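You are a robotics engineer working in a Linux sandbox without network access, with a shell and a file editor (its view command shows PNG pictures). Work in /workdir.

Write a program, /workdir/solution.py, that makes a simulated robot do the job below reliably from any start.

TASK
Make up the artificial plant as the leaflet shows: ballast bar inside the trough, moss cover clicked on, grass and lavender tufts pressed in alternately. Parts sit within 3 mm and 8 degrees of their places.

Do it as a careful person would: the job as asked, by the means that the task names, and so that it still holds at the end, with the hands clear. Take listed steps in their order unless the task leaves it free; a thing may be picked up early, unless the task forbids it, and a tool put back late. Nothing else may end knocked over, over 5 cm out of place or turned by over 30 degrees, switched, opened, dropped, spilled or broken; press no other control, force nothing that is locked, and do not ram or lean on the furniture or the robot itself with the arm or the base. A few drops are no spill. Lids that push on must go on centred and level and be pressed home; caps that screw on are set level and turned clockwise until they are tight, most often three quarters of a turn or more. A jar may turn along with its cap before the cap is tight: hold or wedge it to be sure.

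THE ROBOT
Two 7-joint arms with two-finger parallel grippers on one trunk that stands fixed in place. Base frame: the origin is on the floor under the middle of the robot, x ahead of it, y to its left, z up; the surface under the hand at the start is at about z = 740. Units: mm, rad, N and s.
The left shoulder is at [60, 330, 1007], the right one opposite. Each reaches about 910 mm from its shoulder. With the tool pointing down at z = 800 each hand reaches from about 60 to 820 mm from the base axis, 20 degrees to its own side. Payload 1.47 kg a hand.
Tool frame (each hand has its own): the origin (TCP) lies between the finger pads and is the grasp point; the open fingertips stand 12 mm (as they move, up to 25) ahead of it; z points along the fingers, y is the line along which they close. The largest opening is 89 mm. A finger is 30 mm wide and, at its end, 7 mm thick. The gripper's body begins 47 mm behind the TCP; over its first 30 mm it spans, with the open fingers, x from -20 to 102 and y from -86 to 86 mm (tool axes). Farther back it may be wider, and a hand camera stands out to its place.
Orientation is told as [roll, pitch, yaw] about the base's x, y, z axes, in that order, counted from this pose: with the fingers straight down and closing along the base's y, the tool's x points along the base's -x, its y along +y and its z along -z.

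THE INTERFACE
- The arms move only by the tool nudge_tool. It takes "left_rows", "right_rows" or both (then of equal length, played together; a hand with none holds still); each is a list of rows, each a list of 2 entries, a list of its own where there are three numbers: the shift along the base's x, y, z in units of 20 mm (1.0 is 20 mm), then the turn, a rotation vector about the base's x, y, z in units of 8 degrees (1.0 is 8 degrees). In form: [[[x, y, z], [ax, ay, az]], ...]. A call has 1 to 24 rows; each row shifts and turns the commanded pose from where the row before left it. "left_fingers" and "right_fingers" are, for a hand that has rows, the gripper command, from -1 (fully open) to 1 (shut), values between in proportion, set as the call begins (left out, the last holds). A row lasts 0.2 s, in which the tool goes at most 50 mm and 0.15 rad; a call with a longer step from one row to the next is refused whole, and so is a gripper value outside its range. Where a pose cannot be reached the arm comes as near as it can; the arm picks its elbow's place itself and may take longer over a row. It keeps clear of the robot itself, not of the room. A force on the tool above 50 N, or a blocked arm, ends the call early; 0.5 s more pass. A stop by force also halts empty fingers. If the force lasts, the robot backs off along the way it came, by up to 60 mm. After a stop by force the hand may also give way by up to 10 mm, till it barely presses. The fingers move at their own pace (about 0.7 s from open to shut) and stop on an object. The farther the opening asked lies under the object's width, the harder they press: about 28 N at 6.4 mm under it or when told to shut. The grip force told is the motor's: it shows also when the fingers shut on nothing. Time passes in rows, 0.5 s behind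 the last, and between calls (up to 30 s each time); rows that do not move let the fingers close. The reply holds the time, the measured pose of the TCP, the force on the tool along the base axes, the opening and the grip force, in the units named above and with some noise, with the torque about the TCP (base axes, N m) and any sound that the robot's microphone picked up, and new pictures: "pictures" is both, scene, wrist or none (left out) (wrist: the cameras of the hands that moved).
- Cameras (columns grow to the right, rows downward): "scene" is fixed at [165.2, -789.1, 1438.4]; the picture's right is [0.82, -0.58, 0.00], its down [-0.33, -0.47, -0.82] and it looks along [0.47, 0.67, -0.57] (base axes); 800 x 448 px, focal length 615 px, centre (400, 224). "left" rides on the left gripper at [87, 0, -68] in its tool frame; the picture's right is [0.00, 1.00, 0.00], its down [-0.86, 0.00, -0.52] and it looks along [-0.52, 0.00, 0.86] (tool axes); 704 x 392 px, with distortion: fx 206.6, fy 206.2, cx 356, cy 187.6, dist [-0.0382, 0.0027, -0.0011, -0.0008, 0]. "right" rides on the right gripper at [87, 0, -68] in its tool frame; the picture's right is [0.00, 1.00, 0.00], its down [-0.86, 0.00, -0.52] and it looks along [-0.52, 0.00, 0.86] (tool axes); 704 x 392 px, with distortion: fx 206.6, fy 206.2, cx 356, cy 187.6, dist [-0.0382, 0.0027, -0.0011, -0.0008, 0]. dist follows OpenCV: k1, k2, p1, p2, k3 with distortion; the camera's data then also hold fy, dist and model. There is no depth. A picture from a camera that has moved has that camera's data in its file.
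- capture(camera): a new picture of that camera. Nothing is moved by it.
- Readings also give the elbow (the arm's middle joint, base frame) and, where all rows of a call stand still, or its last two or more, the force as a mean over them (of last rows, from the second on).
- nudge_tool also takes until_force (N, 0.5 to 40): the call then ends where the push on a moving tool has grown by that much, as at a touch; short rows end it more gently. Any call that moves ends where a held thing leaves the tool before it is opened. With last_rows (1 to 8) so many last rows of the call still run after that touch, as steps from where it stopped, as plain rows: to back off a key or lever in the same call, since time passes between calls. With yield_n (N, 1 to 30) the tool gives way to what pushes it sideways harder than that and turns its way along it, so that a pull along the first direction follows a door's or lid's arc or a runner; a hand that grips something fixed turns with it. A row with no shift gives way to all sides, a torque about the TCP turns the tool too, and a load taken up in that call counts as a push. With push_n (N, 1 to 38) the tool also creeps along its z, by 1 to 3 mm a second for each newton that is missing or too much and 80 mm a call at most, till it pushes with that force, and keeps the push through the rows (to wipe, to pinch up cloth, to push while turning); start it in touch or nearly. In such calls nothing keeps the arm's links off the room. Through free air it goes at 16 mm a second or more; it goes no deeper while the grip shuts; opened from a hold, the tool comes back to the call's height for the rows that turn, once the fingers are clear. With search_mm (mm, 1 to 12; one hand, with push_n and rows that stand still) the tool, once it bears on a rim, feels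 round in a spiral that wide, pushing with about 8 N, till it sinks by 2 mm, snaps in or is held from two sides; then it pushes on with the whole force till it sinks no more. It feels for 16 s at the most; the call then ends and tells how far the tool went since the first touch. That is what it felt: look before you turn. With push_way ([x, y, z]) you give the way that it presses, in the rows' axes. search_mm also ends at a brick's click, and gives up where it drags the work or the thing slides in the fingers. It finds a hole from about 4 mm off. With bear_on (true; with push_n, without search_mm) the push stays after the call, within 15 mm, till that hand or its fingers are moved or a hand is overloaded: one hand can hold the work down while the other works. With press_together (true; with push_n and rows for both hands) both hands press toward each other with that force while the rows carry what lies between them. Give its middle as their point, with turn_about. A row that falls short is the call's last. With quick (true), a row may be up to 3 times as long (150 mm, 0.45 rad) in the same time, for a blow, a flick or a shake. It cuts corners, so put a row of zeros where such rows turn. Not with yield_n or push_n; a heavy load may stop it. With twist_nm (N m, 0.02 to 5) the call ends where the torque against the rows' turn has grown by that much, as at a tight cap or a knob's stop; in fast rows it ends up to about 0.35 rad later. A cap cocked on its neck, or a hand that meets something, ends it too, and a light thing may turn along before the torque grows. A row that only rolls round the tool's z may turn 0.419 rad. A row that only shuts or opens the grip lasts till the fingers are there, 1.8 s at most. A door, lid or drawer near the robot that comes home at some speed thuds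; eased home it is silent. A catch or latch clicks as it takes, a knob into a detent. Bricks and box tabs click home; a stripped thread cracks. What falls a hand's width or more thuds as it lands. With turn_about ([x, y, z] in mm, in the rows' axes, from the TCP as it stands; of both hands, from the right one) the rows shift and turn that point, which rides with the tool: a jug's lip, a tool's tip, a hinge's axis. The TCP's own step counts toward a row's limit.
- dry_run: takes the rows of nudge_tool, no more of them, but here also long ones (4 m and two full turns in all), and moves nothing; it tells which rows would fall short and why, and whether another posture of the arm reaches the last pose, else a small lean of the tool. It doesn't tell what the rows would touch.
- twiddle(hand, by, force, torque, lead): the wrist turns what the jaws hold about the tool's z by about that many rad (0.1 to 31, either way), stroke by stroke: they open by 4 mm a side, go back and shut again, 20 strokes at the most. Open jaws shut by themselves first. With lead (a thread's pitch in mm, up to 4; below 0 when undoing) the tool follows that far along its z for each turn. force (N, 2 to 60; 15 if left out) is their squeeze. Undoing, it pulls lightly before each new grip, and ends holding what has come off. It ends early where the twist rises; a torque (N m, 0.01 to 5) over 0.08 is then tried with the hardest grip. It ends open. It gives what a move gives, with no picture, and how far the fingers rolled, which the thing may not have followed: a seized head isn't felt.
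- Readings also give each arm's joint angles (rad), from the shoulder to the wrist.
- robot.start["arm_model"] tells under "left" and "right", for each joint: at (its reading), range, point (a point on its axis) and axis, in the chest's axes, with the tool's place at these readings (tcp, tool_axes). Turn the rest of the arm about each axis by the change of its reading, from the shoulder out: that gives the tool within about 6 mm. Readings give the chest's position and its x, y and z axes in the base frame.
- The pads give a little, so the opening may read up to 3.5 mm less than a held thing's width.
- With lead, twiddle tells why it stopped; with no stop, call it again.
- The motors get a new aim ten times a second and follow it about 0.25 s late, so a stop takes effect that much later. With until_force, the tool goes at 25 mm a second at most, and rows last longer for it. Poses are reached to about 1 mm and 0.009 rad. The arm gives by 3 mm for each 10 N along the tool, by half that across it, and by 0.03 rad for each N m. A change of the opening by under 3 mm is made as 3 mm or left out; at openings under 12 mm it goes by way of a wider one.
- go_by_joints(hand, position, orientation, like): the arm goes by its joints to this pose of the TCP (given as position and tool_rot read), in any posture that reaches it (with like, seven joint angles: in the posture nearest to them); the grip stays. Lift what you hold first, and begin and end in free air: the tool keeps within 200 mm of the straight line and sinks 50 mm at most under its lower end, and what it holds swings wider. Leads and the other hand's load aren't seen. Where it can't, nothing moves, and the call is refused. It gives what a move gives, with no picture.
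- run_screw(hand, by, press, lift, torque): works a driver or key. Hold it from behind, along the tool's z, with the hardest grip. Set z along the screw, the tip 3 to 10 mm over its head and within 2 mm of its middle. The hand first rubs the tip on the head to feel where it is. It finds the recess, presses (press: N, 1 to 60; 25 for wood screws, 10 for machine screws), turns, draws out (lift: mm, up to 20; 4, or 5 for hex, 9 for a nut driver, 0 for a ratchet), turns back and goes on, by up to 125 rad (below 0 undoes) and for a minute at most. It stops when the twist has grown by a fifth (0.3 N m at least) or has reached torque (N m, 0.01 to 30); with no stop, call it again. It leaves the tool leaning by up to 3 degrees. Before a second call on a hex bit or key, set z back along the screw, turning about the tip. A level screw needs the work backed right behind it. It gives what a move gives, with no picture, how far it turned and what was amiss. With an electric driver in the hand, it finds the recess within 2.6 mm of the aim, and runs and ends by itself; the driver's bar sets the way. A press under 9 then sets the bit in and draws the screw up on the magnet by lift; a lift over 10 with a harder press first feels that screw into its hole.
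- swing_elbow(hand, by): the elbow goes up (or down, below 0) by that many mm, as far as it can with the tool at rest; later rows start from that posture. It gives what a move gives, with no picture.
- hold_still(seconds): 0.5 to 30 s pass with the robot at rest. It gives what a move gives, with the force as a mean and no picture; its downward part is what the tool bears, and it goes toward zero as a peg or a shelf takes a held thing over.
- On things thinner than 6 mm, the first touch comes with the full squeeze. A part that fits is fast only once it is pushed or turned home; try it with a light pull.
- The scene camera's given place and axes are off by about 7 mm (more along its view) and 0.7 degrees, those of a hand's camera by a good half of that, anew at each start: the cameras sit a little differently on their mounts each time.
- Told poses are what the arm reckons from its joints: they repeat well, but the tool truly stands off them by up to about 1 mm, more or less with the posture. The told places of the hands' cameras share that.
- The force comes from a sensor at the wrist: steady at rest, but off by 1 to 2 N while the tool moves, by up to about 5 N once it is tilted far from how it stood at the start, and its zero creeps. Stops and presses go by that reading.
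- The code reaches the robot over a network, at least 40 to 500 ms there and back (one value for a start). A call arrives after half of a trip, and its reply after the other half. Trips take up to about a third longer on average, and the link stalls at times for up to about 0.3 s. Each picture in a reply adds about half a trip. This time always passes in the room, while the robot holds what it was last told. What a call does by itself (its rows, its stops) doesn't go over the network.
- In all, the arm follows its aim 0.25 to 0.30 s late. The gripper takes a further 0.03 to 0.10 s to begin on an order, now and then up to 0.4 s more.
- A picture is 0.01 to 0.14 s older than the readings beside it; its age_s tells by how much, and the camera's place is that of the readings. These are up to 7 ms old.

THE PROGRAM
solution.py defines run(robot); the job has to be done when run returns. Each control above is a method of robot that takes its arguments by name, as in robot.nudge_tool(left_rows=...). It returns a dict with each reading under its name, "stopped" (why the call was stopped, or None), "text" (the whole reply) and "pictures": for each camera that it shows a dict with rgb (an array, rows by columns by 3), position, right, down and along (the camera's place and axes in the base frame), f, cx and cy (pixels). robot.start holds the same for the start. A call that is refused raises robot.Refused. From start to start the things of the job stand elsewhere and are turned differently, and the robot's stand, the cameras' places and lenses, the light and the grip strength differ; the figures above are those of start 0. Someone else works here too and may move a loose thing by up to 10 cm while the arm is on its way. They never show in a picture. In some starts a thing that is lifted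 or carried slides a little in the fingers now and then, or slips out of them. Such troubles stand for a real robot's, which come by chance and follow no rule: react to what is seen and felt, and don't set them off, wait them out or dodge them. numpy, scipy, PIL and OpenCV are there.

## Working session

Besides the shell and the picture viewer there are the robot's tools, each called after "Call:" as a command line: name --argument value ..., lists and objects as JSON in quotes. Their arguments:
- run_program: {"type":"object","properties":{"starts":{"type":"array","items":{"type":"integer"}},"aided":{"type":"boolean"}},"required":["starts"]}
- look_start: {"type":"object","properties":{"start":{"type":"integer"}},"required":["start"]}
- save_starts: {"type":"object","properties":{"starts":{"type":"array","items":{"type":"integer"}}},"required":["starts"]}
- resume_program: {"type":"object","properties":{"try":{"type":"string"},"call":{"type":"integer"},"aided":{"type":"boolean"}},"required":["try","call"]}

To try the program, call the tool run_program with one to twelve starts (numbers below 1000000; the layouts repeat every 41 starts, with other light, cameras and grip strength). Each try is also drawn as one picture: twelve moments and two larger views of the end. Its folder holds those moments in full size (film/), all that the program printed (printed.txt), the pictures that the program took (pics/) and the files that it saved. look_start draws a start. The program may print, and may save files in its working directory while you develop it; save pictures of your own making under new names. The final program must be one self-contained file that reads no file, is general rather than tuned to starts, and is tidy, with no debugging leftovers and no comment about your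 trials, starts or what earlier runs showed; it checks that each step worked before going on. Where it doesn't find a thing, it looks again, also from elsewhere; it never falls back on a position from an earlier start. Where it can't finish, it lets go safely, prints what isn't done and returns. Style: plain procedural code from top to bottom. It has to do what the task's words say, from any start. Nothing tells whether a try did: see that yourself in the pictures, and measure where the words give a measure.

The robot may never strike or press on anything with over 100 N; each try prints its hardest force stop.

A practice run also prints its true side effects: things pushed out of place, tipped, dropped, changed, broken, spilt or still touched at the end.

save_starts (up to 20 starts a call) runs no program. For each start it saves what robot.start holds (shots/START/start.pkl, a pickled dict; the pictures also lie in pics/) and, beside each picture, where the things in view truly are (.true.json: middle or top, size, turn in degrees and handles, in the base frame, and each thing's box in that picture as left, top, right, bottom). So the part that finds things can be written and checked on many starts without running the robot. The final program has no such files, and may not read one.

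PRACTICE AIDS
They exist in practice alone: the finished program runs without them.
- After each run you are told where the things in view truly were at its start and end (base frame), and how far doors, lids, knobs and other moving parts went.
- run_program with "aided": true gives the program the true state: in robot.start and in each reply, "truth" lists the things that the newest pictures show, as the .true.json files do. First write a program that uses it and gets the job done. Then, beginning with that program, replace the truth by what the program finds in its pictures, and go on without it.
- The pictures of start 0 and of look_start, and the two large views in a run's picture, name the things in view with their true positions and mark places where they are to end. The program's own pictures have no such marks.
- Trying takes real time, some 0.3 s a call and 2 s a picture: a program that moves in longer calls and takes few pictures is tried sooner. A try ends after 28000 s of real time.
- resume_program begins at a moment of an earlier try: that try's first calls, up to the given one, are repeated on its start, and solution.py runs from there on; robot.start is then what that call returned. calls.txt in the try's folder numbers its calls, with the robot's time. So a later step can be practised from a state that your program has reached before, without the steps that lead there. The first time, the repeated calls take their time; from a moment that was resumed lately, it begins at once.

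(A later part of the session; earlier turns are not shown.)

```bash
cd /workdir && cat src/f_room.py src/g_survey.py src/h_grip.py
```

```text
# ---------------------------------------------------------------- keeping clear of things

CAMERA = np.array([87.0, 0.0, -68.0])
PALM = np.vstack([lattice(spans, 18) for spans in (
    [(-22, 22), (-52, 52), (-64, -47)], [(-38, 38), (-52, 52), (-190, -82)],
    [(72, 104), (-16, 16), (-98, -62)], [(-62, -38), (-20, 20), (-120, -80)])]
    + [lattice([(-45, 45), (-45, 45), (-300, -210)], 40)])
LOW = 772.0


def fingertips(opening):
    """How far the fingertips stand ahead of the tool's origin."""
    return np.interp(opening, (0, 14, 33, 45, 60, OPEN), (24.5, 25.3, 24.5, 23.4, 20.8, 12.4))


def hand_shape(opening):
    """Points all over the gripper, in its own axes."""
    tip, pad = fingertips(opening), opening / 2
    finger = np.vstack([lattice([(-15, 15), (pad, pad + 7), (tip - 7, tip)], 8),
                        lattice([(-15, 15), (pad, pad + 14), (tip - 40, tip - 9)], 11),
                        lattice([(-15, 15), (pad + 14, pad + 28), (tip - 54, tip - 44)], 16),
                        lattice([(-15, 15), (pad + 28, 60 + 0.3 * opening), (-50, -33)], 18)])
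    return np.vstack([finger, finger * (1, -1, 1), PALM])


def distance(thing, points):
    """How far each point is from a thing; below zero inside it."""
    local = within(thing, points)
    if thing["kind"] in KINDS:
        s = local[..., 0].clip(0, 90)
        beyond = np.stack([np.abs(local[..., 0] - 45) - 45,
                           np.linalg.norm(local[..., 1:], axis=-1) - np.interp(s, *PROFILE)], axis=-1)
    else:
        half = np.array(SIZE[thing["kind"]]) / 2
        beyond = np.abs(local + half[2] * UP) - half
    return np.linalg.norm(np.maximum(beyond, 0), axis=-1) + np.minimum(beyond.max(axis=-1), 0)


def others(*but):
    """Everything on the table but these."""
    things = [*state["things"].values(), *state["tufts"], *planted()]
    return [thing for thing in things if not any(thing is spared for spared in but)]


def clearance(points, things):
    """The least room between the points and the things; the leaflet is given a wider berth."""
    return min([distance(thing, points).min() - 8 * (thing["kind"] == "leaflet") for thing in things], default=100.0)


def room(position, axes, opening, things):
    return clearance(position + hand_shape(opening) @ axes.T, things)


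def relative(thing, position, axes):
    return dict(thing, origin=(thing["origin"] - position) @ axes, axes=axes.T @ thing["axes"])


def absolute(thing, position, axes):
    return dict(thing, origin=position + axes @ thing["origin"], axes=axes @ thing["axes"])


def hand_pose(held, place):
    """The pose of the hand that brings what it holds to a place."""
    axes = place["axes"] @ held["axes"].T
    return place["origin"] - axes @ held["origin"], axes


def bulk(hand):
    """Points all over the gripper and what it holds, in its own axes."""
    held = state["held"][hand]
    return np.vstack([hand_shape(gap(hand))] + ([body(held)] if held else []))


def top(thing):
    return body(thing)[:, 2].max()


def skyline():
    """The height of the highest thing on the table, the leaflet aside."""
    return max([top(thing) for thing in others() if thing["kind"] != "leaflet"] + [TOP["planter"]])


def flight_height(hand, axes, floor=None):
    """The height from which on the hand, turned like this, passes over the skyline or a lower floor."""
    return (floor or skyline()) + 14 - (bulk(hand) @ axes[2]).min()


def way_over(hand, position, axes, floor, step, farthest=np.inf):
    """Poses that lead up to clear the floor and across, to the pose or over it."""
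    start = state["aim"][hand]
    first, last = ((overhead(hand, place, spin, flight_height(hand, spin, floor)), spin) for place, spin in (start, (position, axes)))
    second, third = ((np.minimum(place, (farthest, np.inf, np.inf)), spin) for place, spin in (first, last))
    across = [(at_height(place, max(place[2], flight_height(hand, spin, floor))), spin)
              for place, spin in route(hand, second, third, step)]
    return line(start, first, step), line(first, second, step) + across + line(third, last, step)


def travel(hand, position, axes):
    """Goes up, across over everything and round the leaflet, and ends at the pose or over it.

    What the hand holds is carried slowly and no higher than need be, so that a fall does little harm.
    """
    points, sky = bulk(hand), skyline()
    step, floors = (20, [LOW, TOP["planter"]]) if state["held"][hand] else (38, [])
    for floor, farthest in [(floor, np.inf) for floor in floors + [sky]] + [(sky, 520)]:
        upward, across = way_over(hand, position, axes, floor, step, farthest)
        taller = [thing for thing in others() if top(thing) > floor + 4]
        if min(clearance(place + points @ spin.T, taller) for place, spin in across) > (24 if floor < sky else 6):
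            break
    if not play(hand, upward + across):
        raise Setback(f"the {hand} hand was stopped on its way")
    if not arrived(hand) and not by_joints(hand, *across[-1]):
        raise Setback(f"the {hand} hand does not get to where it should be")


def park(hand):
    spot = np.array([400.0, 480 * SIDE[hand], 1000.0])
    if np.linalg.norm(pose(hand)[0] - spot) > 10:
        travel(hand, spot, hand_down(0.0))


def outward(hand, point):
    return bearing(point - shoulder(hand))


def look_from(hand, position, axes, past_load=True):
    """A view from this pose, or from as near to it as is safe."""
    position = overhead(hand, position, axes, flight_height(hand, axes))
    leaflet = [state["things"][name] for name in state["things"] if name == "leaflet"]
    while clearance(position + bulk(hand) @ axes.T, leaflet) < 10:
        position = position + (-6, 0, 6)
    travel(hand, position, axes)
    return look(hand, past_load)

# ---------------------------------------------------------------- looking the table over

def sweep(attempt):
    """Views of the whole table from both hands; each attempt takes them from somewhere else."""
    side, views = (260, 150, 380)[attempt % 3], []
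    for hand in HANDS:
        for x, pitch in ((400, 12), (590, 25)):
            travel(hand, np.array([x, side * SIDE[hand], 1030.0]), hand_down(0.0, pitch * DEG))
            views.append(snapshot(hand))
            if state["held"][hand]:
                blot(views[-1], body(absolute(state["held"][hand], *pose(hand))), 5)
        park(hand)
    return views


def survey():
    """Finds everything that is on the table, afresh. The bar may be out of sight in the trough."""
    for _ in range(3):
        views = sweep(state["surveys"])
        state["surveys"] += 1
        things = {"leaflet": find_leaflet(views)}
        views = without(views, [things["leaflet"]] if things["leaflet"] else [])
        carried = [held["kind"] for held in state["held"].values() if held]
        lying, raised = [kind for kind in state["parts"] if kind not in carried], []
        for kind in lying + ["rack"]:
            things[kind] = find_box(kind, without(views, raised)) or (state["things"].get(kind) if raised else None)
            if kind in ("bar", "cover") and things[kind] and askew(things[kind]):
                raised.append(things[kind])
        missing = [kind for kind in lying if not things[kind] and kind != "bar"]
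        if missing:
            continue
        if "planter" in things:
            things["planter"] = fit_rings(things["planter"], views, (10, 10, 0, 0, 0, 0.05))
        state["things"] = {kind: thing for kind, thing in things.items() if thing}
        state["tufts"] = find_tufts(views, most=7 - len(state["planted"]) - sum(kind in KINDS for kind in carried))
        state["views"] = views
        note("survey", *[show(t) for t in others()])  # DEBUG
        return
    raise Mismatch(f"the {missing[0]} is nowhere to be seen")


def look_over(hand, box, aside=0):
    """A view from above with a box's whole length in it."""
    heading = outward(hand, box["origin"])
    heading += wrap(bearing(box["axes"][:, 0]) - heading, np.pi)
    axes = hand_down(heading, 15 * DEG)
    eye = box["origin"] + SIZE[box["kind"]][0] * (0.15 * level(heading) + 0.8 * UP)
    eye += aside * axes[:, 1] * np.sign(axes[:, 1] @ (shoulder(hand) - eye))
    return look_from(hand, eye - axes @ CAMERA, axes)


def measure(hand, kind):
    """Finds a box exactly; one that lies askew takes a second view."""
    box = state["things"][kind]
    for _ in range(3):
        views = [look_over(hand, box, aside) for aside in ((110, 0) if askew(box) else (0,))]
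        found = find_box(kind, views, box["origin"], (300, 300))
        if found is None:
            break
        if kind in ("cover", "planter"):
            found = fit_rings(found, views, (4, 4, 0, 0, 0, 0.03))
        state["things"][kind] = found
        note("measure", hand, show(found), found["fit"], apart(found, box), found.get("rings"), found.get("error"))  # DEBUG
        if apart(found, box) < 20 and askew(found) <= askew(box):
            return found
        box = found
    raise Mismatch(f"the {kind} is not where it was")


def calibrate(hand, kind):
    """Finds how a hand's camera sits on its mount, from three views of the rings on the cover."""
    park(OTHER[hand])
    box = measure(hand, kind)
    views = []
    for angle in (-85, 0, 85):
        axes = hand_down(outward(hand, box["origin"]) + angle * DEG)
        views.append(look_from(hand, box["origin"] + 105 * UP - 40 * axes[:, 0], axes))
    for _ in range(2):
        box = fit_rings(box, views, (10, 10, 0, 0, 0, 0.05), with_mount=True)
        state["mount"][hand] = state["mount"][hand] + box["mount"]
    note("calibrate", hand, state["mount"][hand], len(box["rings"]), box["error"], show(box))  # DEBUG
    if len(box["rings"]) < 10 or box["error"] > 0.5:
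        state["mount"][hand] = np.zeros(6)
        raise Setback(f"the {hand} camera's views of the {kind} do not agree")
    state["things"][kind] = box


def check_unmoved(views):
    """Makes sure that the boxes in these views still are where they were."""
    for kind, box in state["things"].items():
        if kind != "leaflet":
            length, width, _ = SIZE[kind]
            for end in (-1, 1):
                points = on(box, lattice([(0, length / 2 - 12), (12 - width / 2, width / 2 - 12), (0, 0)], 10) * (end, 1, 1))
                bare = evidence(views, "table", points)
                if np.count_nonzero(bare) > 30 and np.mean(bare[bare != 0] > 0) > 0.4:
                    raise Mismatch(f"the {kind} has been moved")

# ---------------------------------------------------------------- taking up and putting down

def grasp(hand, thing, position, axes, opening, widths):
    """Comes in along the fingers, shuts them on a thing and makes sure that they hold it."""
    travel(hand, position - 75 * axes[:, 2], axes)
    near = position - 30 * axes[:, 2]
    if state["aim"][hand][0][2] > position[2] + 90 or abs(gap(hand) - opening) > 3:
        set_fingers(hand, opening)
    poses = line(state["aim"][hand], (position - 55 * axes[:, 2], axes), 25) + [(near, axes)]
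    if not (play(hand, poses, until_force=8) and move(hand, position, step=4, until_force=7)):
        note("touch", pose(hand)[0] - position)  # DEBUG
        if np.linalg.norm(pose(hand)[0] - position) > 3:
            raise Setback(f"something is in the way of the fingers at the {thing['kind']}")
        nudge(hand, UP)
    width = set_fingers(hand, 0)
    note("grasp", hand, thing["kind"], width, pose(hand)[0] - position)  # DEBUG
    if not widths[0] < width < widths[1]:
        set_fingers(hand, opening)
        raise Setback(f"the fingers did not shut on the {thing['kind']}")
    state["held"][hand] = dict(relative(thing, *pose(hand)), width=width)
    state["things"].pop(thing["kind"], None)
    state["tufts"] = [tuft for tuft in state["tufts"] if tuft is not thing]


def release(hand, opening):
    """Lets go, draws back along the fingers and opens them wide once they are over everything."""
    state["held"][hand] = None
    set_fingers(hand, opening)
    position, axes = state["aim"][hand]
    back = position - 35 * axes[:, 2]
    play(hand, line((position, axes), (back, axes), 12)
         + line((back, axes), (overhead(hand, back, axes, flight_height(hand, axes)), axes), 30))
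    play(hand, [], opening=OPEN, rest=2)


def lower(hand, position, axes, force, beyond):
    """Brings the hand down to a pose, and a little beyond till it feels a touch. Gives how high over it that was."""
    travel(hand, position, axes)
    if state["aim"][hand][0][2] < position[2] + 14 or move(hand, position + 12 * UP, step=5, until_force=force + 3):
        move(hand, position - beyond * UP, step=2, until_force=force)
    check_hold(hand)
    return pose(hand)[0][2] - position[2]


def free_places(hand, held):
    """Places on the table for what a hand holds, those with the most room first."""
    kind, things, places = held["kind"], others(), []
    spots = ground((520, 0), (180, 480), TABLE, 20).reshape(-1, 3)
    spots = spots[evidence(state["views"], "table", spots) > -0.9] if kind in KINDS else spots
    start = absolute(held, *pose(hand))
    for heading in np.arange(0, 360, 30) * DEG:
        axes = frame(UP, level(heading))
        if kind in KINDS:
            spine = spots[:, None] + np.outer((-45, -20, 0, 25, 45), level(heading)) + 15 * UP
            ends, users, wanted = spine[:, [1]], ["left"], 85
        else:
            spine = spots[:, None] + np.outer(np.linspace(-0.5, 0.5, 9) * SIZE[kind][0], level(heading)) + 15 * UP
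            ends, users, wanted = spine[:, [1, 7]] if kind in ("trough", "planter") else spine[:, [4]], ["right"], 150
        space = np.min([distance(thing, spine).min(axis=1) - 60 * (thing["origin"][2] > 780 and thing["kind"] in KINDS)
                        for thing in things] + [spine[..., 0].min(axis=1) - 250], axis=0)
        far = np.linalg.norm((ends - shoulder(users[0]))[..., :2], axis=-1)
        cost = (np.maximum(wanted - space, 0) + 3 * np.maximum(55 - space, 0) + 3 * np.maximum(far.max(axis=1) - 620, 0)
                + 3 * np.maximum(330 - far.min(axis=1), 0) + 0.03 * np.linalg.norm(spots - start["origin"], axis=1)
                + 3 * abs(wrap(heading - bearing(start["axes"][:, 0]))))
        if kind in KINDS:
            cost += 60 * (np.cos(heading - np.arctan2(*(spots - shoulder("left"))[:, 1::-1].T)) > 0.3)
        places += [(cost[k], spots[k], axes) for k in np.flatnonzero(space > 45)]
    return sorted(places, key=lambda place: place[0])


def resting_poses(held, spot, axes):
    """The ways in which the held thing can be set down at a place, the gentlest first."""
    if held["kind"] not in KINDS:
        return [dict(held, origin=at_height(spot, TOP[held["kind"]]), axes=axes)]
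    places = []
    for angle, flip in itertools.product((10.6, 25, -10, 40, -25, 55, -40, -55, 70), (0, np.pi)):
        place = dict(held, axes=axes @ turn([0, -angle * DEG, 0]) @ turn([flip, 0, 0]))
        lowest = np.min(np.array(PROFILE[0]) * np.sin(angle * DEG) - np.array(PROFILE[1]) * np.cos(angle * DEG))
        places.append(dict(place, origin=at_height(spot - 45 * axes[:, 0], TABLE - lowest)))
    return places


def put_down(hand):
    """Sets what the hand holds down where there is room, and where the hand that needs it next can reach."""
    held = state["held"][hand]
    if held["kind"] in KINDS:
        held = between_fingers(held)
    opening = min(gap(hand) + 18, OPEN)
    for _, spot, axes in free_places(hand, held):
        for place in resting_poses(held, spot, axes):
            position, spin = hand_pose(held, place)
            if (spin[2, 2] < -0.75 and stretch(hand, position + 60 * UP, spin) < 625
                    and (position + hand_shape(gap(hand)) @ spin.T)[:, 2].min() > TABLE
                    and room(position, spin, opening, others()) > 8 and reachable(hand, position, spin)):
                height = lower(hand, position, spin, 3, 5)
                note("put down", hand, show(place), height)  # DEBUG
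                if held["kind"] in KINDS:
                    state["tufts"].append(tuft_at(held["kind"], at_height(place["origin"], TABLE + 5),
                                                  axes @ turn([0, -LYING_SLOPE, 0])[:, 0]))
                else:
                    state["things"][held["kind"]] = place
                release(hand, opening)
                return
    raise Mismatch(f"there is no room to put the {held['kind']} down")


# How far under a box's top the fingertips take hold of it.
BITE = {"trough": 25, "planter": 32, "bar": 20, "cover": 9}


def box_grips(hand, box, bite, offsets, pitches):
    """Poses and openings with which a hand can take a box across its width, the best first."""
    width, things, grips = SIZE[box["kind"]][1], others(box), []
    for offset in offsets:
        for pitch in pitches:
            for heading in (0, np.pi):
                axes = box["axes"] @ hand_down(heading, pitch * DEG)
                tips = on(box, (offset, 0, 15 * abs(np.sin(pitch * DEG)) - bite))
                position = tips - fingertips(width) * axes[:, 2]
                for opening in (width + 20, width + 10):
                    space = room(position, axes, opening, things)
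                    cost = abs(offset) + abs(pitch) + 3 * max(6 - space, 0) + (width + 20 - opening) / 2
                    if space > -1 and reachable(hand, position, axes, 637):
                        cost += abs(wrap(bearing(axes[:, 0]) - outward(hand, position)))
                        grips.append((cost, position, axes, opening))
    return sorted(grips, key=lambda grip: grip[0])


def take_box(hand, box, grip):
    width = SIZE[box["kind"]][1]
    grasp(hand, box, *grip[1:], (width - 4.5, width + 3))
    state["held"][hand]["origin"][1] = 0
    state["held"][hand]["axes"] = frame(state["held"][hand]["axes"][:, 2], state["held"][hand]["axes"][:, 0] * (1, 0, 1))


def shift_box(kind):
    """Sets a box down where there is room round it and the right hand reaches it well."""
    offsets = {"bar": (0, -25, 25, -50, 50), "planter": (0, -20, 20, -40, 40)}.get(kind, (0, -40, 40, -80, 80))
    pitches = (0,) if kind == "cover" else (0, 15, -15, 28, -28)
    options = {hand: box_grips(hand, state["things"][kind], BITE[kind], offsets, pitches) for hand in HANDS}
    hand = min(HANDS, key=lambda hand: options[hand][0][0] + 10 * (hand == "left") if options[hand] else np.inf)
    park(OTHER[hand])
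    box = measure(hand, kind)
    grips = box_grips(hand, box, BITE[kind], offsets, pitches)
    if not grips:
        raise Setback(f"neither hand can get hold of the {kind}")
    take_box(hand, box, grips[0])
    put_down(hand)
```

```bash
cd /workdir && cat src/i_parts.py; sed -n 1,200p src/j_plant.py
```

```text
# ---------------------------------------------------------------- the bar and the cover

BAR_BITE, RIM_DEPTH, BAR_SEAT, LIP = 5.5, 8.0, 772.0, 7.5


def fitting_plan(part, trough, bite, height):
    """A grip on a part with which the right hand can set it over the trough, its top at this height."""
    for grip in box_grips("right", part, bite, (0, -12, 12, -24, 24), (0,)):
        held = relative(part, *grip[1:3])
        for flip in (0, np.pi):
            place = {"origin": at_height(trough["origin"], height), "axes": trough["axes"] @ turn(flip * UP)}
            position, axes = hand_pose(held, place)
            if (reachable("right", position + 30 * UP, axes, 622) and abs(wrap(bearing(axes[:, 0]) - outward("right", position))) < 2.5
                    and room(position, axes, grip[3], others(part, trough)) > 3):
                return grip, place
    return None


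def lay_flat():
    """Sets the bar or the cover down on the bare table if it has come to lie on something else."""
    for kind in ("cover", "bar"):
        if kind in state["things"] and askew(state["things"][kind]):
            shift_box(kind)


def ready_to_fit(kind, bite, height):
    """Measures the trough and a part, moving either nearer if need be. Gives the part, a grip and its place."""
    for _ in range(3):
        lay_flat()
        things = state["things"]
        if not fitting_plan(things[kind], things["trough"], bite, height):
            shift_box("trough" if box_grips("right", things[kind], bite, (0, -12, 12, -24, 24), (0,)) else kind)
            continue
        park("left")
        trough, part = measure("right", "trough"), measure("right", kind)
        plan = not askew(part) and fitting_plan(part, trough, bite, height)
        if plan:
            return part, *plan
    raise Setback(f"the right hand cannot bring the {kind} to the trough")


def check_load_and_trough(place):
    """From beside the trough: sees how the part lies in the fingers, and that the trough has stayed."""
    trough = state["things"]["trough"]
    position, axes = hand_pose(state["held"]["right"], place)
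    aside = trough["axes"][:, 1] * np.sign(trough["axes"][:, 1] @ (shoulder("right") - position))
    view = look_from("right", at_height(position + 125 * aside, 880), axes, past_load=False)
    check_hold("right")
    part = absolute(state["held"]["right"], *pose("right"))
    if part["kind"] == "cover":
        seen = fit_rings(part, [view], (5, 0.3, 3, 0, 0.1, 0.003))
        clear = len(seen["rings"]) > 2 and seen["error"] < 0.6
    else:
        seen = fit_box(part, [view], "bar", (5, 0.3, 3, 0, 0.1, 0.003))
        clear = seen["fit"] > 0.5
    shift, lean = within(part, seen["origin"]), np.linalg.norm(swing(part["axes"][:, 2], seen["axes"][:, 2]))
    note("in hand", shift, lean / DEG, seen.get("fit"), seen.get("rings"), seen.get("error"))  # DEBUG
    if not clear or lean > 1.5 * DEG or np.linalg.norm(shift) > 3:
        raise Setback(f"the {part['kind']} has shifted in the fingers")
    blot(view, body(seen), 4)
    found = fit_box(trough, [view], "trough", (3, 3, 0, 0, 0, 0.02), (2, 1, 0.7))
    note("trough aside", within(trough, found["origin"]), apart(found, trough), found["fit"])  # DEBUG
    if found["fit"] < 0.4 or apart(found, trough) > 5:
        raise Mismatch("the trough has been moved")


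def feel_in(position, axes, offsets, depth):
    """Lowers what the right hand holds into a hole of this depth, whose mouth it should reach at the pose.

    Where it may have landed on the hole's bevel, a light and yielding push lets it slide in. Where it stays
    on the rim, it is lifted and tried at the next of the offsets. Gives how far off the hole really was.
    """
    travel("right", position, axes)
    state["heard"], touches, height = [], [], position[2] + 7
    for offset in offsets:
        over = at_height(position + offset, height), axes
        if not move("right", *over, step=5, rest=1, until_force=7):
            break
        state["aim"]["right"] = pose("right")
        if play("right", [over] + line(over, (position + offset - (depth + 5) * UP, axes), 1.5), until_force=4):
            break
        touches.append(pose("right")[0][2])
        rim = max(touches + [position[2]])
        note("feel", offset @ axes, (pose("right")[0] - position) @ axes)  # DEBUG
        if touches[-1] > rim - 0.55 * depth and (len(touches) == 1 or touches[-1] < max(touches) - 1.2):
            play("right", [], rest=7, push_n=9, yield_n=1, push_way=[0, 0, -1])
            state["aim"]["right"] = pose("right")
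            note("  pushed", (pose("right")[0] - position) @ axes)  # DEBUG
        if pose("right")[0][2] < rim - 0.55 * depth:
            return at_height(pose("right")[0] - position, 0)
        height = rim + 6
        move("right", at_height(pose("right")[0], height), step=4)
    raise Setback(f"the {state['held']['right']['kind']} does not find its seat")


def press_home(forces):
    """Presses down harder and harder till the snap is heard."""
    for force in forces:
        if not snapped():
            play("right", [], rest=8, push_n=force, push_way=[0, 0, -1])
            note("press", force, state["heard"], pose("right")[0], state["reading"]["right_ft_force"])  # DEBUG
    state["aim"]["right"] = pose("right")
    if not snapped():
        raise Setback(f"the {state['held']['right']['kind']} does not snap in")


def snapped():
    return any("snap" in line for line in state["heard"])


def lower_bar():
    """The fingers do not fit deep into the trough, so they hold the bar by its top edges and let it go just over its seat."""
    bar, grip, place = ready_to_fit("bar", BAR_BITE, TOP["trough"] - RIM_DEPTH + BAR_BITE)
    take_box("right", bar, grip)
    check_load_and_trough(place)
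    height = lower("right", *hand_pose(state["held"]["right"], place), 3, 5)
    note("bar lowered", height, state["reading"]["right_ft_force"])  # DEBUG
    if not -3 < height < 4.5:
        raise Setback("the fingers do not come to rest on the trough's rim")
    release("right", 35)


def put_bar_in():
    bar = state["things"].get("bar")
    if bar and distance(state["things"]["trough"], on(bar, (0, 0, -10))) > -4:
        lower_bar()
    trough = measure("right", "trough")
    seat = dict(trough, kind="bar", origin=at_height(trough["origin"], BAR_SEAT))
    seen = fit_box(seat, [look("right")], "bar", (5, 3, 0, 0, 0, 0.03))
    note("bar seated", within(seat, seen["origin"]), turn_of(seat["axes"].T @ seen["axes"]) / DEG, seen["fit"])  # DEBUG
    if seen["fit"] < 0.85 or apart(seen, seat) > 3.5:
        raise Setback("the bar does not lie in its seat")
    state["parts"].remove("bar")
    state["things"].pop("bar", None)


def click_cover_on():
    cover, grip, place = ready_to_fit("cover", BITE["cover"], TOP["planter"] + LIP)
    take_box("right", cover, grip)
    check_load_and_trough(place)
    offsets = np.array([(0, 0, 0), (0, 1.5, 0), (0, -1.5, 0), (2, 0, 0), (-2, 0, 0)] + list(itertools.product((-2, 2), (-1.5, 1.5), (0,))))
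    feel_in(*hand_pose(state["held"]["right"], place), offsets @ place["axes"].T, LIP)
    press_home((27, 36))
    trough = state["things"].pop("trough")
    state["things"]["planter"] = dict(trough, kind="planter", origin=at_height(trough["origin"], TOP["planter"]))
    state["parts"] = ["planter"]
    release("right", 76)

# ---------------------------------------------------------------- the tufts

COLLAR_HOLD, HEAD_HOLD = 19, 64


def tuft_grip(hand, tuft, by_collar, things=None, least=1.5):
    """The best pose and opening for taking a tuft from the side, with its cost, or None.

    By the collar, the camera stays on the peg's side, which leaves the head free for the other hand.
    """
    things = [thing for thing in things or others(tuft) if distance(thing, along(tuft, 45.0)) < 190]
    if slope(tuft) > 1.0:
        leans, rolls = ([] if by_collar else [50]), np.arange(0, 360, 20)
        tuft = dict(tuft, axes=tuft_at("", along(tuft, 45.0) - 45 * UP, UP)["axes"], origin=along(tuft, 60.0) - 60 * UP)
    elif by_collar:
        leans, rolls = (10, 2, -6, -14, 18), (0, -7, 7, -14, 14)
    else:
        leans, rolls = (10, -5, -20, 25, 40), (0, -12, 12, -24, 24)
    holds, width = ((COLLAR_HOLD,), 14) if by_collar else ((HEAD_HOLD,), 32)
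    options = []
    for lean, roll, skew, flip in itertools.product(leans, rolls, (0, -9, 9), (0,) if by_collar else (0, 180)):
        axes = (tuft["axes"] @ turn([roll * DEG, 0, 0]) @ turn([0, lean * DEG, 0]) @ DOWN_POSE
                @ turn([0, 0, (skew + flip) * DEG]))
        tilt = np.arccos(np.clip(-axes[2, 2], -1, 1)) / DEG
        for hold, bite, play_room in itertools.product(holds, (8, 6, 4, 2), (10, 6)):
            position = along(tuft, float(hold)) - (fingertips(width) - bite) * axes[:, 2]
            cost = 0.25 * tilt + 0.6 * abs(skew) + (8 - bite) ** 2 / 3 + (10 - play_room) + 0.1 * flip / 18
            options.append((cost, position, axes, width + 2 * play_room))
    best = None
    for cost, position, axes, opening in sorted(options, key=lambda option: option[0]):
        if best and cost > best[0]:
            break
        shape = position + hand_shape(opening) @ axes.T
        if stretch(hand, position, axes) > 636 or shape[:, 2].min() < TABLE + 1.8:
            continue
        space = clearance(shape, things)
        cost += 2 * max(6 - space, 0) + 0.2 * max(stretch(hand, position, axes) - 615, 0)
        if space > least and (not best or cost < best[0]) and reachable(hand, position, axes, 636):
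            best = cost, position, axes, opening
    return best


def examine(hand, tuft, heading):
    """Finds a tuft and its neighbours exactly, from two places over it."""
    park(OTHER[hand])
    middle, axes = along(tuft, 45.0), hand_down(heading)
    spot = at_height(middle - 55 * axes[:, 0], 870)
    aside = axes[:, 1] * np.sign(axes[:, 1] @ (shoulder(hand) - spot))
    views = [look_from(hand, spot + 90 * aside, axes), look_from(hand, spot, axes)]
    check_unmoved(views)
    found = [near for near in find_tufts(views, middle, (120, 120), 4) if near["score"] > 0.25]
    if not found:
        raise Mismatch(f"the {tuft['kind']} tuft is not where it was")
    for k, near in enumerate(found):
        if slope(near) < 1.0 and np.linalg.norm(along(near, 45.0) - middle) < 60:
            flat = abs(slope(near) - LYING_SLOPE) < 0.07 and abs(along(near, 45.0)[2] - 753) < 3
            if flat:
                direction = frame(UP, near["axes"][:, 0]) @ turn([0, -LYING_SLOPE, 0])[:, 0]
                near = tuft_at(near["kind"], at_height(along(near, 45.0), 753) - 45 * direction, direction)
            found[k] = settle_tuft(near, views, (4, 2, 0, 0, 0, 0.05) if flat else (4, 2, 3, 0, 0.1, 0.05), 30, True)
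    for near in found:
        gaps = [np.linalg.norm(along(known, 45.0) - along(near, 45.0)) for known in state["tufts"]]
        known = [k for k in np.argsort(gaps) if gaps[k] < 45 and not any(state["tufts"][k] is seen for seen in found)]
        if known:
            state["tufts"].pop(known[0])
        state["tufts"].append(near)
    state["tufts"] = [known for known in state["tufts"] if known is not tuft]
    note("examine", *[show(t) for t in found])  # DEBUG
    return min(found, key=lambda near: np.linalg.norm(along(near, 45.0) - middle) + 50 * (near["kind"] != tuft["kind"]))


def sweep_plan(tuft):
    """The hand and its first and last pose for pushing a tuft along the table into the open, or None."""
    middle, points = along(tuft, 55.0), on(tuft, [(s, 0, 0) for s in (5, 30, 55, 80)])
    things = [thing for thing in others(tuft) if distance(thing, middle) < 260]
    firm = [thing for thing in things if thing["kind"] not in KINDS or top(thing) > LOW + 4]
    floor, shape, options = max(middle[2] - 14, TABLE) + 3, hand_shape(0), []
    for heading in np.arange(0, 360, 10) * DEG:
        way, across = level(heading), level(heading + np.pi / 2)
        spaces = [clearance(points + run * way, firm) for run in (0, 20, 70)]
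        if min(spaces) < min(spaces[0] - 2, 20) or (middle + 70 * way)[0] < 300:
            continue
        back = 30 + np.max((middle - points) @ way)
        for slant, pitch, aside in itertools.product((-115, -90, -65, 65, 90, 115), (0, -25, 25), (0, -8, 8)):
            axes = hand_down(heading + slant * DEG, pitch * DEG)
            spot = at_height(middle + aside * across - fingertips(0) * axes[:, 2], floor - (shape @ axes[2]).min())
            ploughed = np.cos(slant * DEG) * np.sin(slant * DEG) * across
            cost = 0.1 * abs(pitch) + 0.2 * abs(aside) - min(clearance(points + 70 * way - 50 * ploughed, things), 60)
            options.append((cost + state["dice"].uniform(0, 6), spot - back * way, spot + 55 * way, axes))
    for _, first, last, axes in sorted(options, key=lambda option: option[0]):
        path = np.vstack([place + shape @ axes.T for place in np.linspace(first, last, 6)] + [first + 60 * UP + shape @ axes.T])
        if room(first, axes, 0, things) > 2 and clearance(path, firm) > 2:
            for hand in sorted(HANDS, key=lambda hand: -SIDE[hand] * middle[1]):
                if reachable(hand, first, axes, 636) and reachable(hand, last, axes, 636):
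                    return hand, first, last, axes
    return None


def sweep_out(tuft):
    """Pushes a tuft that no hand can take into the open with the shut fingertips."""
    plan = sweep_plan(tuft)
    if plan is None:
        raise Setback(f"neither hand can get at the {tuft['kind']} tuft")
    hand, first, last, axes = plan
    note("sweep", show(tuft), hand, first, last, axes[:, 0], axes[:, 2])  # DEBUG
    park(OTHER[hand])
    set_fingers(hand, 0)
    if lower(hand, first, axes, 4, 0) < 4:
        move(hand, last, step=5, until_force=6)
    release(hand, 0)
    survey()


def choose_tuft(kind):
    """The tuft to take next, the hand to take it with and whether by its collar; None if there is no grip on any."""
    for by_collar in (True, False):
        options = [(grip[0] + 20 * (tuft["score"] < 0.25), tuft, hand)
                   for tuft in state["tufts"] if tuft["kind"] == kind and (by_collar or not tuft.get("moved"))
                   for hand in (["left"] if by_collar else HANDS)
                   for grip in [tuft_grip(hand, tuft, by_collar)] if grip]
        if options:
            return *min(options, key=lambda option: option[0])[1:], by_collar
    return None


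def fetch_tuft(kind):
    """Takes a tuft of this kind by its collar with the left hand, first laying it out in the open if need be."""
    examined = None, None
    for _ in range(8):
        tufts = [tuft for tuft in state["tufts"] if tuft["kind"] == kind]
        if not tufts:
            raise Mismatch(f"no {kind} tuft is to be seen")
        choice = choose_tuft(kind)
        if choice is None:
            tuft = max(tufts, key=lambda tuft: tuft["score"] + state["dice"].uniform(0, 0.2))
            hand = "left" if tuft["origin"][1] > 0 else "right"
            if tuft is examined[0]:
                sweep_out(tuft)
            else:
                examined = examine(hand, tuft, outward(hand, tuft["origin"])), hand
            continue
        tuft, hand, by_collar = choice
        grip = tuft_grip(hand, tuft, by_collar)
        note("chosen", show(tuft), hand, by_collar, grip[0], grip[3])  # DEBUG
        if tuft is not examined[0] or hand != examined[1]:
            tuft = examine(hand, tuft, bearing(grip[2][:, 0]))
            examined, grip = (tuft, hand), tuft_grip(hand, tuft, by_collar)
            if not grip or tuft["kind"] != kind:
                continue
        grasp(hand, tuft, *grip[1:], (10, 23) if by_collar else (24, 36))
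        state["held"][hand] = between_fingers(state["held"][hand])
        nudge(hand, 25 * UP, step=8)
        if by_collar:
            return
        put_down(hand)
        state["tufts"][-1].update(score=1.0, moved=True)
    raise Setback(f"no {kind} tuft could be taken by its collar")


def between_fingers(held):
    """A held tuft, set squarely into the plane between the fingers."""
    direction = unit(held["axes"][:, 0] * (1, 0, 1))
    return dict(held, origin=held["origin"] * (1, 0, 1), axes=np.column_stack([direction, (0, 1, 0), np.cross(direction, (0, 1, 0))]))


def droop(held):
    """How far a tuft held by its collar has swung from across the fingers towards their tips."""
    return np.arctan2(held["axes"][2, 0], -held["axes"][0, 0])


def find_offered(views):
    """Where the tuft is in the left hand, however it may have swung between the fingers."""
    position, axes = pose("left")
    held, pad = state["held"]["left"], gap("left") / 2
    views = [in_hand(view, "left") for view in views]
    side = np.sign(camera(views[0])[0][1])
    blot(views[0], lattice([(-15, 15), (side * pad, side * (pad + 9)), (-30, fingertips(2 * pad))], 60), 1)
    score = silhouette(views, held)

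    def guesses(changes):
        angles = 20 * DEG + changes[:, 4]
        directions = unit(np.column_stack([-np.cos(angles), changes[:, 5], np.sin(angles)]))
        return (0, 0, 18) + changes[:, :3] - COLLAR_HOLD * directions, directions

    change = search(lambda changes: score(*guesses(changes)), np.array([3, 1, 3.5, 0, 0.7, 0.03]))
    (tip,), (direction,) = guesses(change[None])
    return dict(absolute(tuft_at(held["kind"], tip, direction), position, axes), score=score(tip[None], direction[None])[0])


def facing(tuft):
    """The right hand's axes for taking an offered tuft end on, its camera away from the left hand."""
    return frame(-tuft["axes"][:, 0], -tuft["axes"][:, 2])


def from_the_side(tuft):
    """The right hand's pose from which its camera sees an offered tuft broadside."""
    axes = hand_down(-25 * DEG, -32 * DEG)
    return along(tuft, 45.0) + 168 * level(-25 * DEG) + 109 * UP - axes @ CAMERA, axes
```

```bash
cd /workdir && sed -n 200,380p src/j_plant.py; cat src/d_rings.py
```

```text
def meeting_pose(held):
    """The left hand's pose for the hand-over: as low as there is room for both hands, with the tuft's head up."""
    axes = hand_down(np.pi / 2, -np.clip(droop(held) + 65 * DEG, 40 * DEG, 95 * DEG))
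    tall = [thing for thing in others() if top(thing) > LOW + 4]
    for z, y, x in itertools.product((845, 875, 910, 950, 1000), (40, 0, 80, 120), (475, 445)):
        position = np.array([x, y, z], float)
        tuft = absolute(held, position, axes)
        takes = [from_the_side(tuft)] + [(along(tuft, s), facing(tuft)) for s in (67.0, 150.0)]
        points = np.vstack([position + bulk("left") @ axes.T] + [place + hand_shape(OPEN) @ spin.T for place, spin in takes])
        if (points[:, 2].min() > LOW + 10 and clearance(points, tall) > 35 and reachable("left", position, axes)
                and all(reachable("right", *take, 628) for take in takes)):
            return position, axes
    raise Setback("there is no room for the hands to meet")


def offer():
    """Holds the tuft out and finds it with the right camera. Gives its place."""
    for _ in range(3):
        held = state["held"]["left"]
        position, axes = meeting_pose(held)
        travel("left", position, axes)
        move("left", position, step=20)
        tuft = absolute(held, *pose("left"))
        position, axes = from_the_side(tuft)
        travel("right", position + (0, -40, 20), axes)
        move("right", position)
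        views = [look("right")]
        move("right", along(tuft, 150.0), facing(tuft))
        views.append(look("right"))
        check_hold("left")
        seen = find_offered(views)
        note("offered", pose("left")[0], droop(held) / DEG, droop(relative(seen, *pose("left"))) / DEG, show(seen), true_tuft("right"))  # DEBUG
        keep("offered", tuft=tuft, seen=seen, views=views, left=pose("left"))  # DEBUG
        if seen["score"] < 0.15:
            break
        state["held"]["left"] = dict(between_fingers(relative(seen, *pose("left"))), width=held["width"])
        if abs(droop(state["held"]["left"]) - droop(held)) < 12 * DEG:
            return seen
        nudge("right", (0, -130, 30))
    raise Setback("the tuft in the left hand is not to be made out")


def hand_over():
    """Passes the tuft from the left hand to the right, which takes it by the head, end on."""
    tuft = offer()
    axes, (position, left_axes) = facing(tuft), pose("left")
    left = position + hand_shape(gap("left")) @ left_axes.T
    hold = next((hold for hold in np.arange(67.0, 80) if
                 cdist(along(tuft, hold) + hand_shape(32) @ axes.T, left).min() > 8), 80.0)
    move("right", along(tuft, 125.0), axes, opening=58, rest=2)
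    if not move("right", along(tuft, hold), step=6, until_force=5):
        nudge("right", -60 * axes[:, 2], step=15)
        raise Setback("the right hand met the tuft before its fingers were round it")
    width = set_fingers("right", 0)
    note("received", hold, width, state["reading"]["right_ft_force"])  # DEBUG
    if not 26 < width < 36:
        set_fingers("right", 58)
        nudge("right", -60 * axes[:, 2], step=15)
        raise Setback("the right hand did not get hold of the tuft")
    state["held"] = {"left": None, "right": dict(relative(tuft, *pose("right")), width=width)}
    set_fingers("left", 45)
    nudge("left", -35 * left_axes[:, 2], step=12)
    nudge("left", (0, 60, 0), step=20, opening=OPEN)


def in_hand(view, hand):
    """The view with its place told in a hand's own axes."""
    position, axes = pose(hand)
    return dict(view, eye=(view["eye"] - position) @ axes, axes=axes.T @ view["axes"])


def inspect_held():
    """Finds how the tuft sits in the right hand, which turns it round before the left camera."""
    spot = at_height(state["aim"]["right"][0], max(flight_height("right", DOWN_POSE), 940))
    watching, views = hand_down(np.pi / 2, -55 * DEG), []
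    travel("left", spot + (0, 225, -45) - watching @ CAMERA, watching)
    travel("right", spot, hand_down(-2 * np.pi / 3))
    move("left", spot + (0, 165, -45) - watching @ CAMERA, step=20)
    for heading in (-120, -45, 30):
        move("right", spot, hand_down(heading * DEG))
        views.append(in_hand(look("left"), "right"))
    own = in_hand(look("right", past_load=False), "right")
    nudge("left", (0, 90, 0))
    check_hold("right")
    guess = state["held"]["right"]
    held = fit_peg(settle_tuft(guess, views, (8, 3, 4, 0, 0.15, 0.15), HEAD_HOLD, False), own, views)
    note("inspect", held["origin"], along(held, 45.0), held["agree"], true_tuft("right"))  # DEBUG
    keep("inspect", guess=guess, held=held, views=views + [own], right=pose("right"))  # DEBUG
    if held["agree"] < 2 or held["axes"][2, 0] > -np.cos(20 * DEG):
        raise Setback("the tuft does not sit well in the right hand")
    state["held"]["right"] = held


def planting_pose(planter, number, held):
    """The right hand's pose with the tuft upright and its tip at a socket's mouth; None if it cannot get there."""
    socket, options = on(planter, SOCKETS[number]), []
    leaflet = [state["things"][name] for name in state["things"] if name == "leaflet"]
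    for heading in bearing(planter["axes"][:, 0]) + np.array([0, np.pi]):
        axes = hand_down(heading)
        axes = turn(swing(axes @ held["axes"][:, 0], UP)) @ axes
        position = socket - axes @ held["origin"]
        if reachable("right", position + 15 * UP, axes, 632) and room(position - SEATED * UP, axes, 50, leaflet) > 4:
            options.append((abs(wrap(heading - outward("right", socket))), position, axes))
    return min(options, key=lambda option: option[0])[1:] if options else None


def find_socket(number):
    """Sets the planter by its rings, seen from right over this socket or from a little to either side."""
    planter = state["things"]["planter"]
    target = planting_pose(planter, number, state["held"]["right"])
    if target is None:
        raise Setback("the socket is out of reach")
    axes = hand_down(bearing(target[1][:, 0]))
    for shift in ((7, 0, -194), (7, 22, -194), (7, -22, -194)):
        view = look_from("right", on(planter, SOCKETS[number]) + axes @ (shift - CAMERA), axes)
        seen = fit_rings(planter, [view], (6, 6, 0, 0, 0, 0.01))
        note("socket", number, within(planter, seen["origin"]), seen["rings"], seen["error"])  # DEBUG
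        if number in seen["rings"] and seen["error"] < 1 and not set(seen["rings"]) & set(state["planted"]):
            state["things"]["planter"] = seen
            return
    raise Mismatch("the planter is not where it was")


def press_in(number):
    """Lowers the peg into its socket, feeling round for the hole if it misses, and presses it till it snaps.

    The aim is corrected by how far off the holes were for the tufts before.
    """
    position, axes = planting_pose(state["things"]["planter"], number, state["held"]["right"])
    usual = axes @ np.sum(state["misses"], axis=0) / (len(state["misses"]) - 0.7)
    offsets = [at_height(usual, 0) + radius * level(angle) for radius, count in ((0, 1), (2.6, 6), (5, 10))
               for angle in np.arange(count) * 2 * np.pi / count]
    state["misses"].append(feel_in(position, axes, offsets, SEATED) @ axes)
    press_home((17, 24, 32))
    state["planted"].append(number)
    release("right", 50)


def plant(number):
    fetch_tuft(KINDS[number % 2])
    hand_over()
    inspect_held()
    park("left")
    find_socket(number)
    press_in(number)


def check_planted():
    """Looks at the row from above, and counts a socket as empty again if no tuft of its kind stands over it."""
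    park("left")
    planter = state["things"]["planter"]
    views = [look_over("right", planter, aside) for aside in (110, 0)]
    for number in list(state["planted"]):
        head = on(planter, SOCKETS[number] + lattice([(-6, 6), (-6, 6), (45, 60)], 4))
        shown = evidence(views, "bloom" if number % 2 else "blade", head).mean()
        note("check", number, shown)  # DEBUG
        if shown < -0.6:
            state["planted"].remove(number)


def clear_round_planter():
    """Moves the planter into the open if a socket is out of reach or its tufts would stand in a hand's way."""
    planter = state["things"]["planter"]
    upright = tuft_at("grass", (0, 0, HEAD_HOLD), -UP)
    in_reach = all(stretch("right", on(planter, SOCKETS[number]) + 90 * UP, DOWN_POSE) < 615
                   and planting_pose(planter, number, upright) for number in (0, 3, 6))
    grown = planted(range(7))
    hindered = False
    for tuft in state["tufts"]:
        if distance(planter, along(tuft, 45.0)) < 150:
            best = tuft_grip("left", tuft, True, others(tuft) + grown, least=5)
            hindered |= not best
    note("planter", in_reach, hindered)  # DEBUG
    if hindered or not in_reach:
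        shift_box("planter")

# ---------------------------------------------------------------- sockets and camera mounts

SOCKETS = np.array([(39.0 * k, 0.0, 0.0) for k in range(-3, 4)])
MOUNT_LEEWAY = np.array([5, 5, 5, 0.01, 0.01, 0.01])


def find_rings(view, cover):
    """The numbers of the open sockets that the view shows, and the pixel of each one's pale ring."""
    step = 0.5
    patch, core = ground((0, 0), (24, 24), 0, step), ground((0, 0), (11, 11), 0, step)
    radius, sector = np.linalg.norm(core, axis=2), np.arctan2(core[..., 1], core[..., 0]) // (np.pi / 3)
    ring, moss = (radius > 5) & (radius < 8), (radius > 8) & (radius <= 11)
    numbers, spots = [], []
    for number, socket in enumerate(SOCKETS):
        light = np.exp(sample(view["tint"][..., 2], project(view, on(cover, socket + patch))))
        match = cv2.matchTemplate(light, np.float32(ring / ring.sum() - moss / moss.sum()), cv2.TM_CCORR)
        i, j = np.add(np.unravel_index(match[1:-1, 1:-1].argmax(), np.subtract(match.shape, 2)), 1)
        window = light[i:i + len(core), j:j + len(core)]
        contrast = min(window[ring & (sector == k)].mean() / window[moss & (sector == k)].mean() for k in range(-3, 3))
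        if contrast < 1.12 or match[i, j] < match.max():
            continue
        fine = [(b - a) / (4 * top - 2 * a - 2 * b) for a, top, b in (match[i - 1:i + 2, j], match[i, j - 1:j + 2])]
        middle = socket + patch[i + len(core) // 2, j + len(core) // 2] + step * np.r_[fine, 0]
        if pixels(view, on(cover, middle + core))[2].all():
            numbers.append(number)
            spots.append(project(view, on(cover, middle)))
    return numbers, np.reshape(spots, (-1, 2))


def fit_rings(cover, views, leeway, with_mount=False):
    """Moves the cover, and if asked the camera on its mount, till the rings are where they are seen.

    The result carries the numbers of the "rings", their mean "error" in pixels and the change of "mount".
    """
    sightings = [(view, *find_rings(view, cover)) for view in views]
    count = sum(len(numbers) for _, numbers, _ in sightings)
    scale = np.r_[leeway, MOUNT_LEEWAY * with_mount]

    def misfit(values):
        moved = shifted(cover, (values * scale)[:6])
        return np.concatenate([(project(view, on(moved, SOCKETS[numbers]), (values * scale)[6:]) - spots).ravel()
                               for view, numbers, spots in sightings] + [0.5 * values])

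    best = least_squares(misfit, np.zeros(12), loss="soft_l1")
    error = np.sqrt(np.sum(best.fun[:2 * count] ** 2) / max(count, 1))
    rings = [number for _, numbers, _ in sightings for number in numbers]
    return dict(shifted(cover, (best.x * scale)[:6]), rings=rings, error=error, mount=(best.x * scale)[6:])
```

```bash
cd /workdir; grep -n "check \|Setback" runs/024_start10*/notes.txt | cut -c1-200 | head -120
```

```text
runs/024_start100/notes.txt:61:334 Setback: the grass slipped out of the right hand
runs/024_start100/notes.txt:137:996 Setback: the lavender slipped out of the right hand
runs/024_start100/notes.txt:194:1501 check 0 0.18
runs/024_start100/notes.txt:195:1501 check 2 0.80
runs/024_start100/notes.txt:196:1501 check 4 0.98
runs/024_start100/notes.txt:197:1501 check 6 0.93
runs/024_start100/notes.txt:198:1501 check 1 0.86
runs/024_start100/notes.txt:199:1501 check 3 0.84
runs/024_start100/notes.txt:200:1501 check 5 0.51
runs/024_start101/notes.txt:30:115 Setback: the cover has shifted in the fingers
runs/024_start101/notes.txt:114:779 Setback: there is no room for the hands to meet
runs/024_start101/notes.txt:161:1223 check 0 0.62
runs/024_start101/notes.txt:162:1223 check 2 0.84
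runs/024_start101/notes.txt:163:1223 check 4 0.95
runs/024_start101/notes.txt:164:1223 check 6 0.96
runs/024_start101/notes.txt:165:1223 check 1 0.93
runs/024_start101/notes.txt:166:1223 check 3 0.87
runs/024_start101/notes.txt:167:1223 check 5 0.52
runs/024_start102/notes.txt:152:1045 check 0 0.53
runs/024_start102/notes.txt:153:1045 check 2 0.95
runs/024_start102/notes.txt:154:1045 check 4 0.95
runs/024_start102/notes.txt:155:1045 check 6 0.96
runs/024_start102/notes.txt:156:1045 check 1 0.94
runs/024_start102/notes.txt:157:1045 check 3 0.74
runs/024_start102/notes.txt:158:1045 check 5 0.55
runs/024_start103/notes.txt:91:636 Setback: the grass slipped out of the left hand
runs/024_start103/notes.txt:100:702 Setback: the grass slipped out of the left hand
runs/024_start103/notes.txt:150:1221 Setback: the tuft does not sit well in the right hand
runs/024_start103/notes.txt:164:1364 Setback: the lavender slipped out of the right hand
runs/024_start103/notes.txt:177:1502 Setback: the lavender does not find its seat
runs/024_start103/notes.txt:183:1551 Setback: no lavender tuft is to be seen
runs/024_start103/notes.txt:188:1587 Setback: no lavender tuft is to be seen
runs/024_start103/notes.txt:193:1617 Setback: no lavender tuft is to be seen
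runs/024_start103/notes.txt:198:1653 Setback: no lavender tuft is to be seen
runs/024_start103/notes.txt:203:1700 check 0 0.95
runs/024_start103/notes.txt:204:1700 check 2 0.99
runs/024_start103/notes.txt:205:1700 check 4 0.96
runs/024_start103/notes.txt:206:1700 check 6 0.60
runs/024_start103/notes.txt:207:1700 check 1 0.80
runs/024_start103/notes.txt:208:1700 check 3 0.90
runs/024_start103/notes.txt:210:1700 Setback: no lavender tuft is to be seen
runs/024_start103/notes.txt:215:1732 Setback: no lavender tuft is to be seen
runs/024_start103/notes.txt:220:1765 Setback: no lavender tuft is to be seen
runs/024_start103/notes.txt:225:1802 Setback: no lavender tuft is to be seen
runs/024_start103/notes.txt:230:1832 Setback: no lavender tuft is to be seen
runs/024_start103/notes.txt:235:1865 Setback: no lavender tuft is to be seen
runs/024_start103/notes.txt:240:1903 Setback: no lavender tuft is to be seen
runs/024_start103/notes.txt:245:1943 check 0 0.89
runs/024_start103/notes.txt:246:1943 check 2 0.96
runs/024_start103/notes.txt:247:1943 check 4 0.96
runs/024_start103/notes.txt:248:1943 check 6 0.51
runs/024_start103/notes.txt:249:1943 check 1 0.86
runs/024_start103/notes.txt:250:1943 check 3 0.93
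runs/024_start104/notes.txt:157:1013 check 0 0.42
runs/024_start104/notes.txt:158:1013 check 2 0.92
runs/024_start104/notes.txt:159:1013 check 4 0.97
runs/024_start104/notes.txt:160:1013 check 6 0.92
runs/024_start104/notes.txt:161:1013 check 1 0.99
runs/024_start104/notes.txt:162:1013 check 3 0.91
runs/024_start104/notes.txt:163:1013 check 5 0.68
runs/024_start105/notes.txt:138:998 check 0 0.81
runs/024_start105/notes.txt:139:998 check 2 0.98
runs/024_start105/notes.txt:140:998 check 4 0.98
runs/024_start105/notes.txt:141:998 check 6 0.98
runs/024_start105/notes.txt:142:998 check 1 0.92
runs/024_start105/notes.txt:143:998 check 3 0.77
runs/024_start105/notes.txt:144:998 check 5 0.33
runs/024_start106/notes.txt:138:971 check 0 0.71
runs/024_start106/notes.txt:139:971 check 2 1.00
runs/024_start106/notes.txt:140:971 check 4 0.97
runs/024_start106/notes.txt:141:971 check 6 0.99
runs/024_start106/notes.txt:142:971 check 1 0.99
runs/024_start106/notes.txt:143:971 check 3 0.81
runs/024_start106/notes.txt:144:971 check 5 0.49
runs/024_start107/notes.txt:154:1004 check 0 0.40
runs/024_start107/notes.txt:155:1004 check 2 1.00
runs/024_start107/notes.txt:156:1004 check 4 0.98
runs/024_start107/notes.txt:157:1004 check 6 0.97
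runs/024_start107/notes.txt:158:1004 check 1 0.94
runs/024_start107/notes.txt:159:1004 check 3 0.91
runs/024_start107/notes.txt:160:1004 check 5 0.79
```

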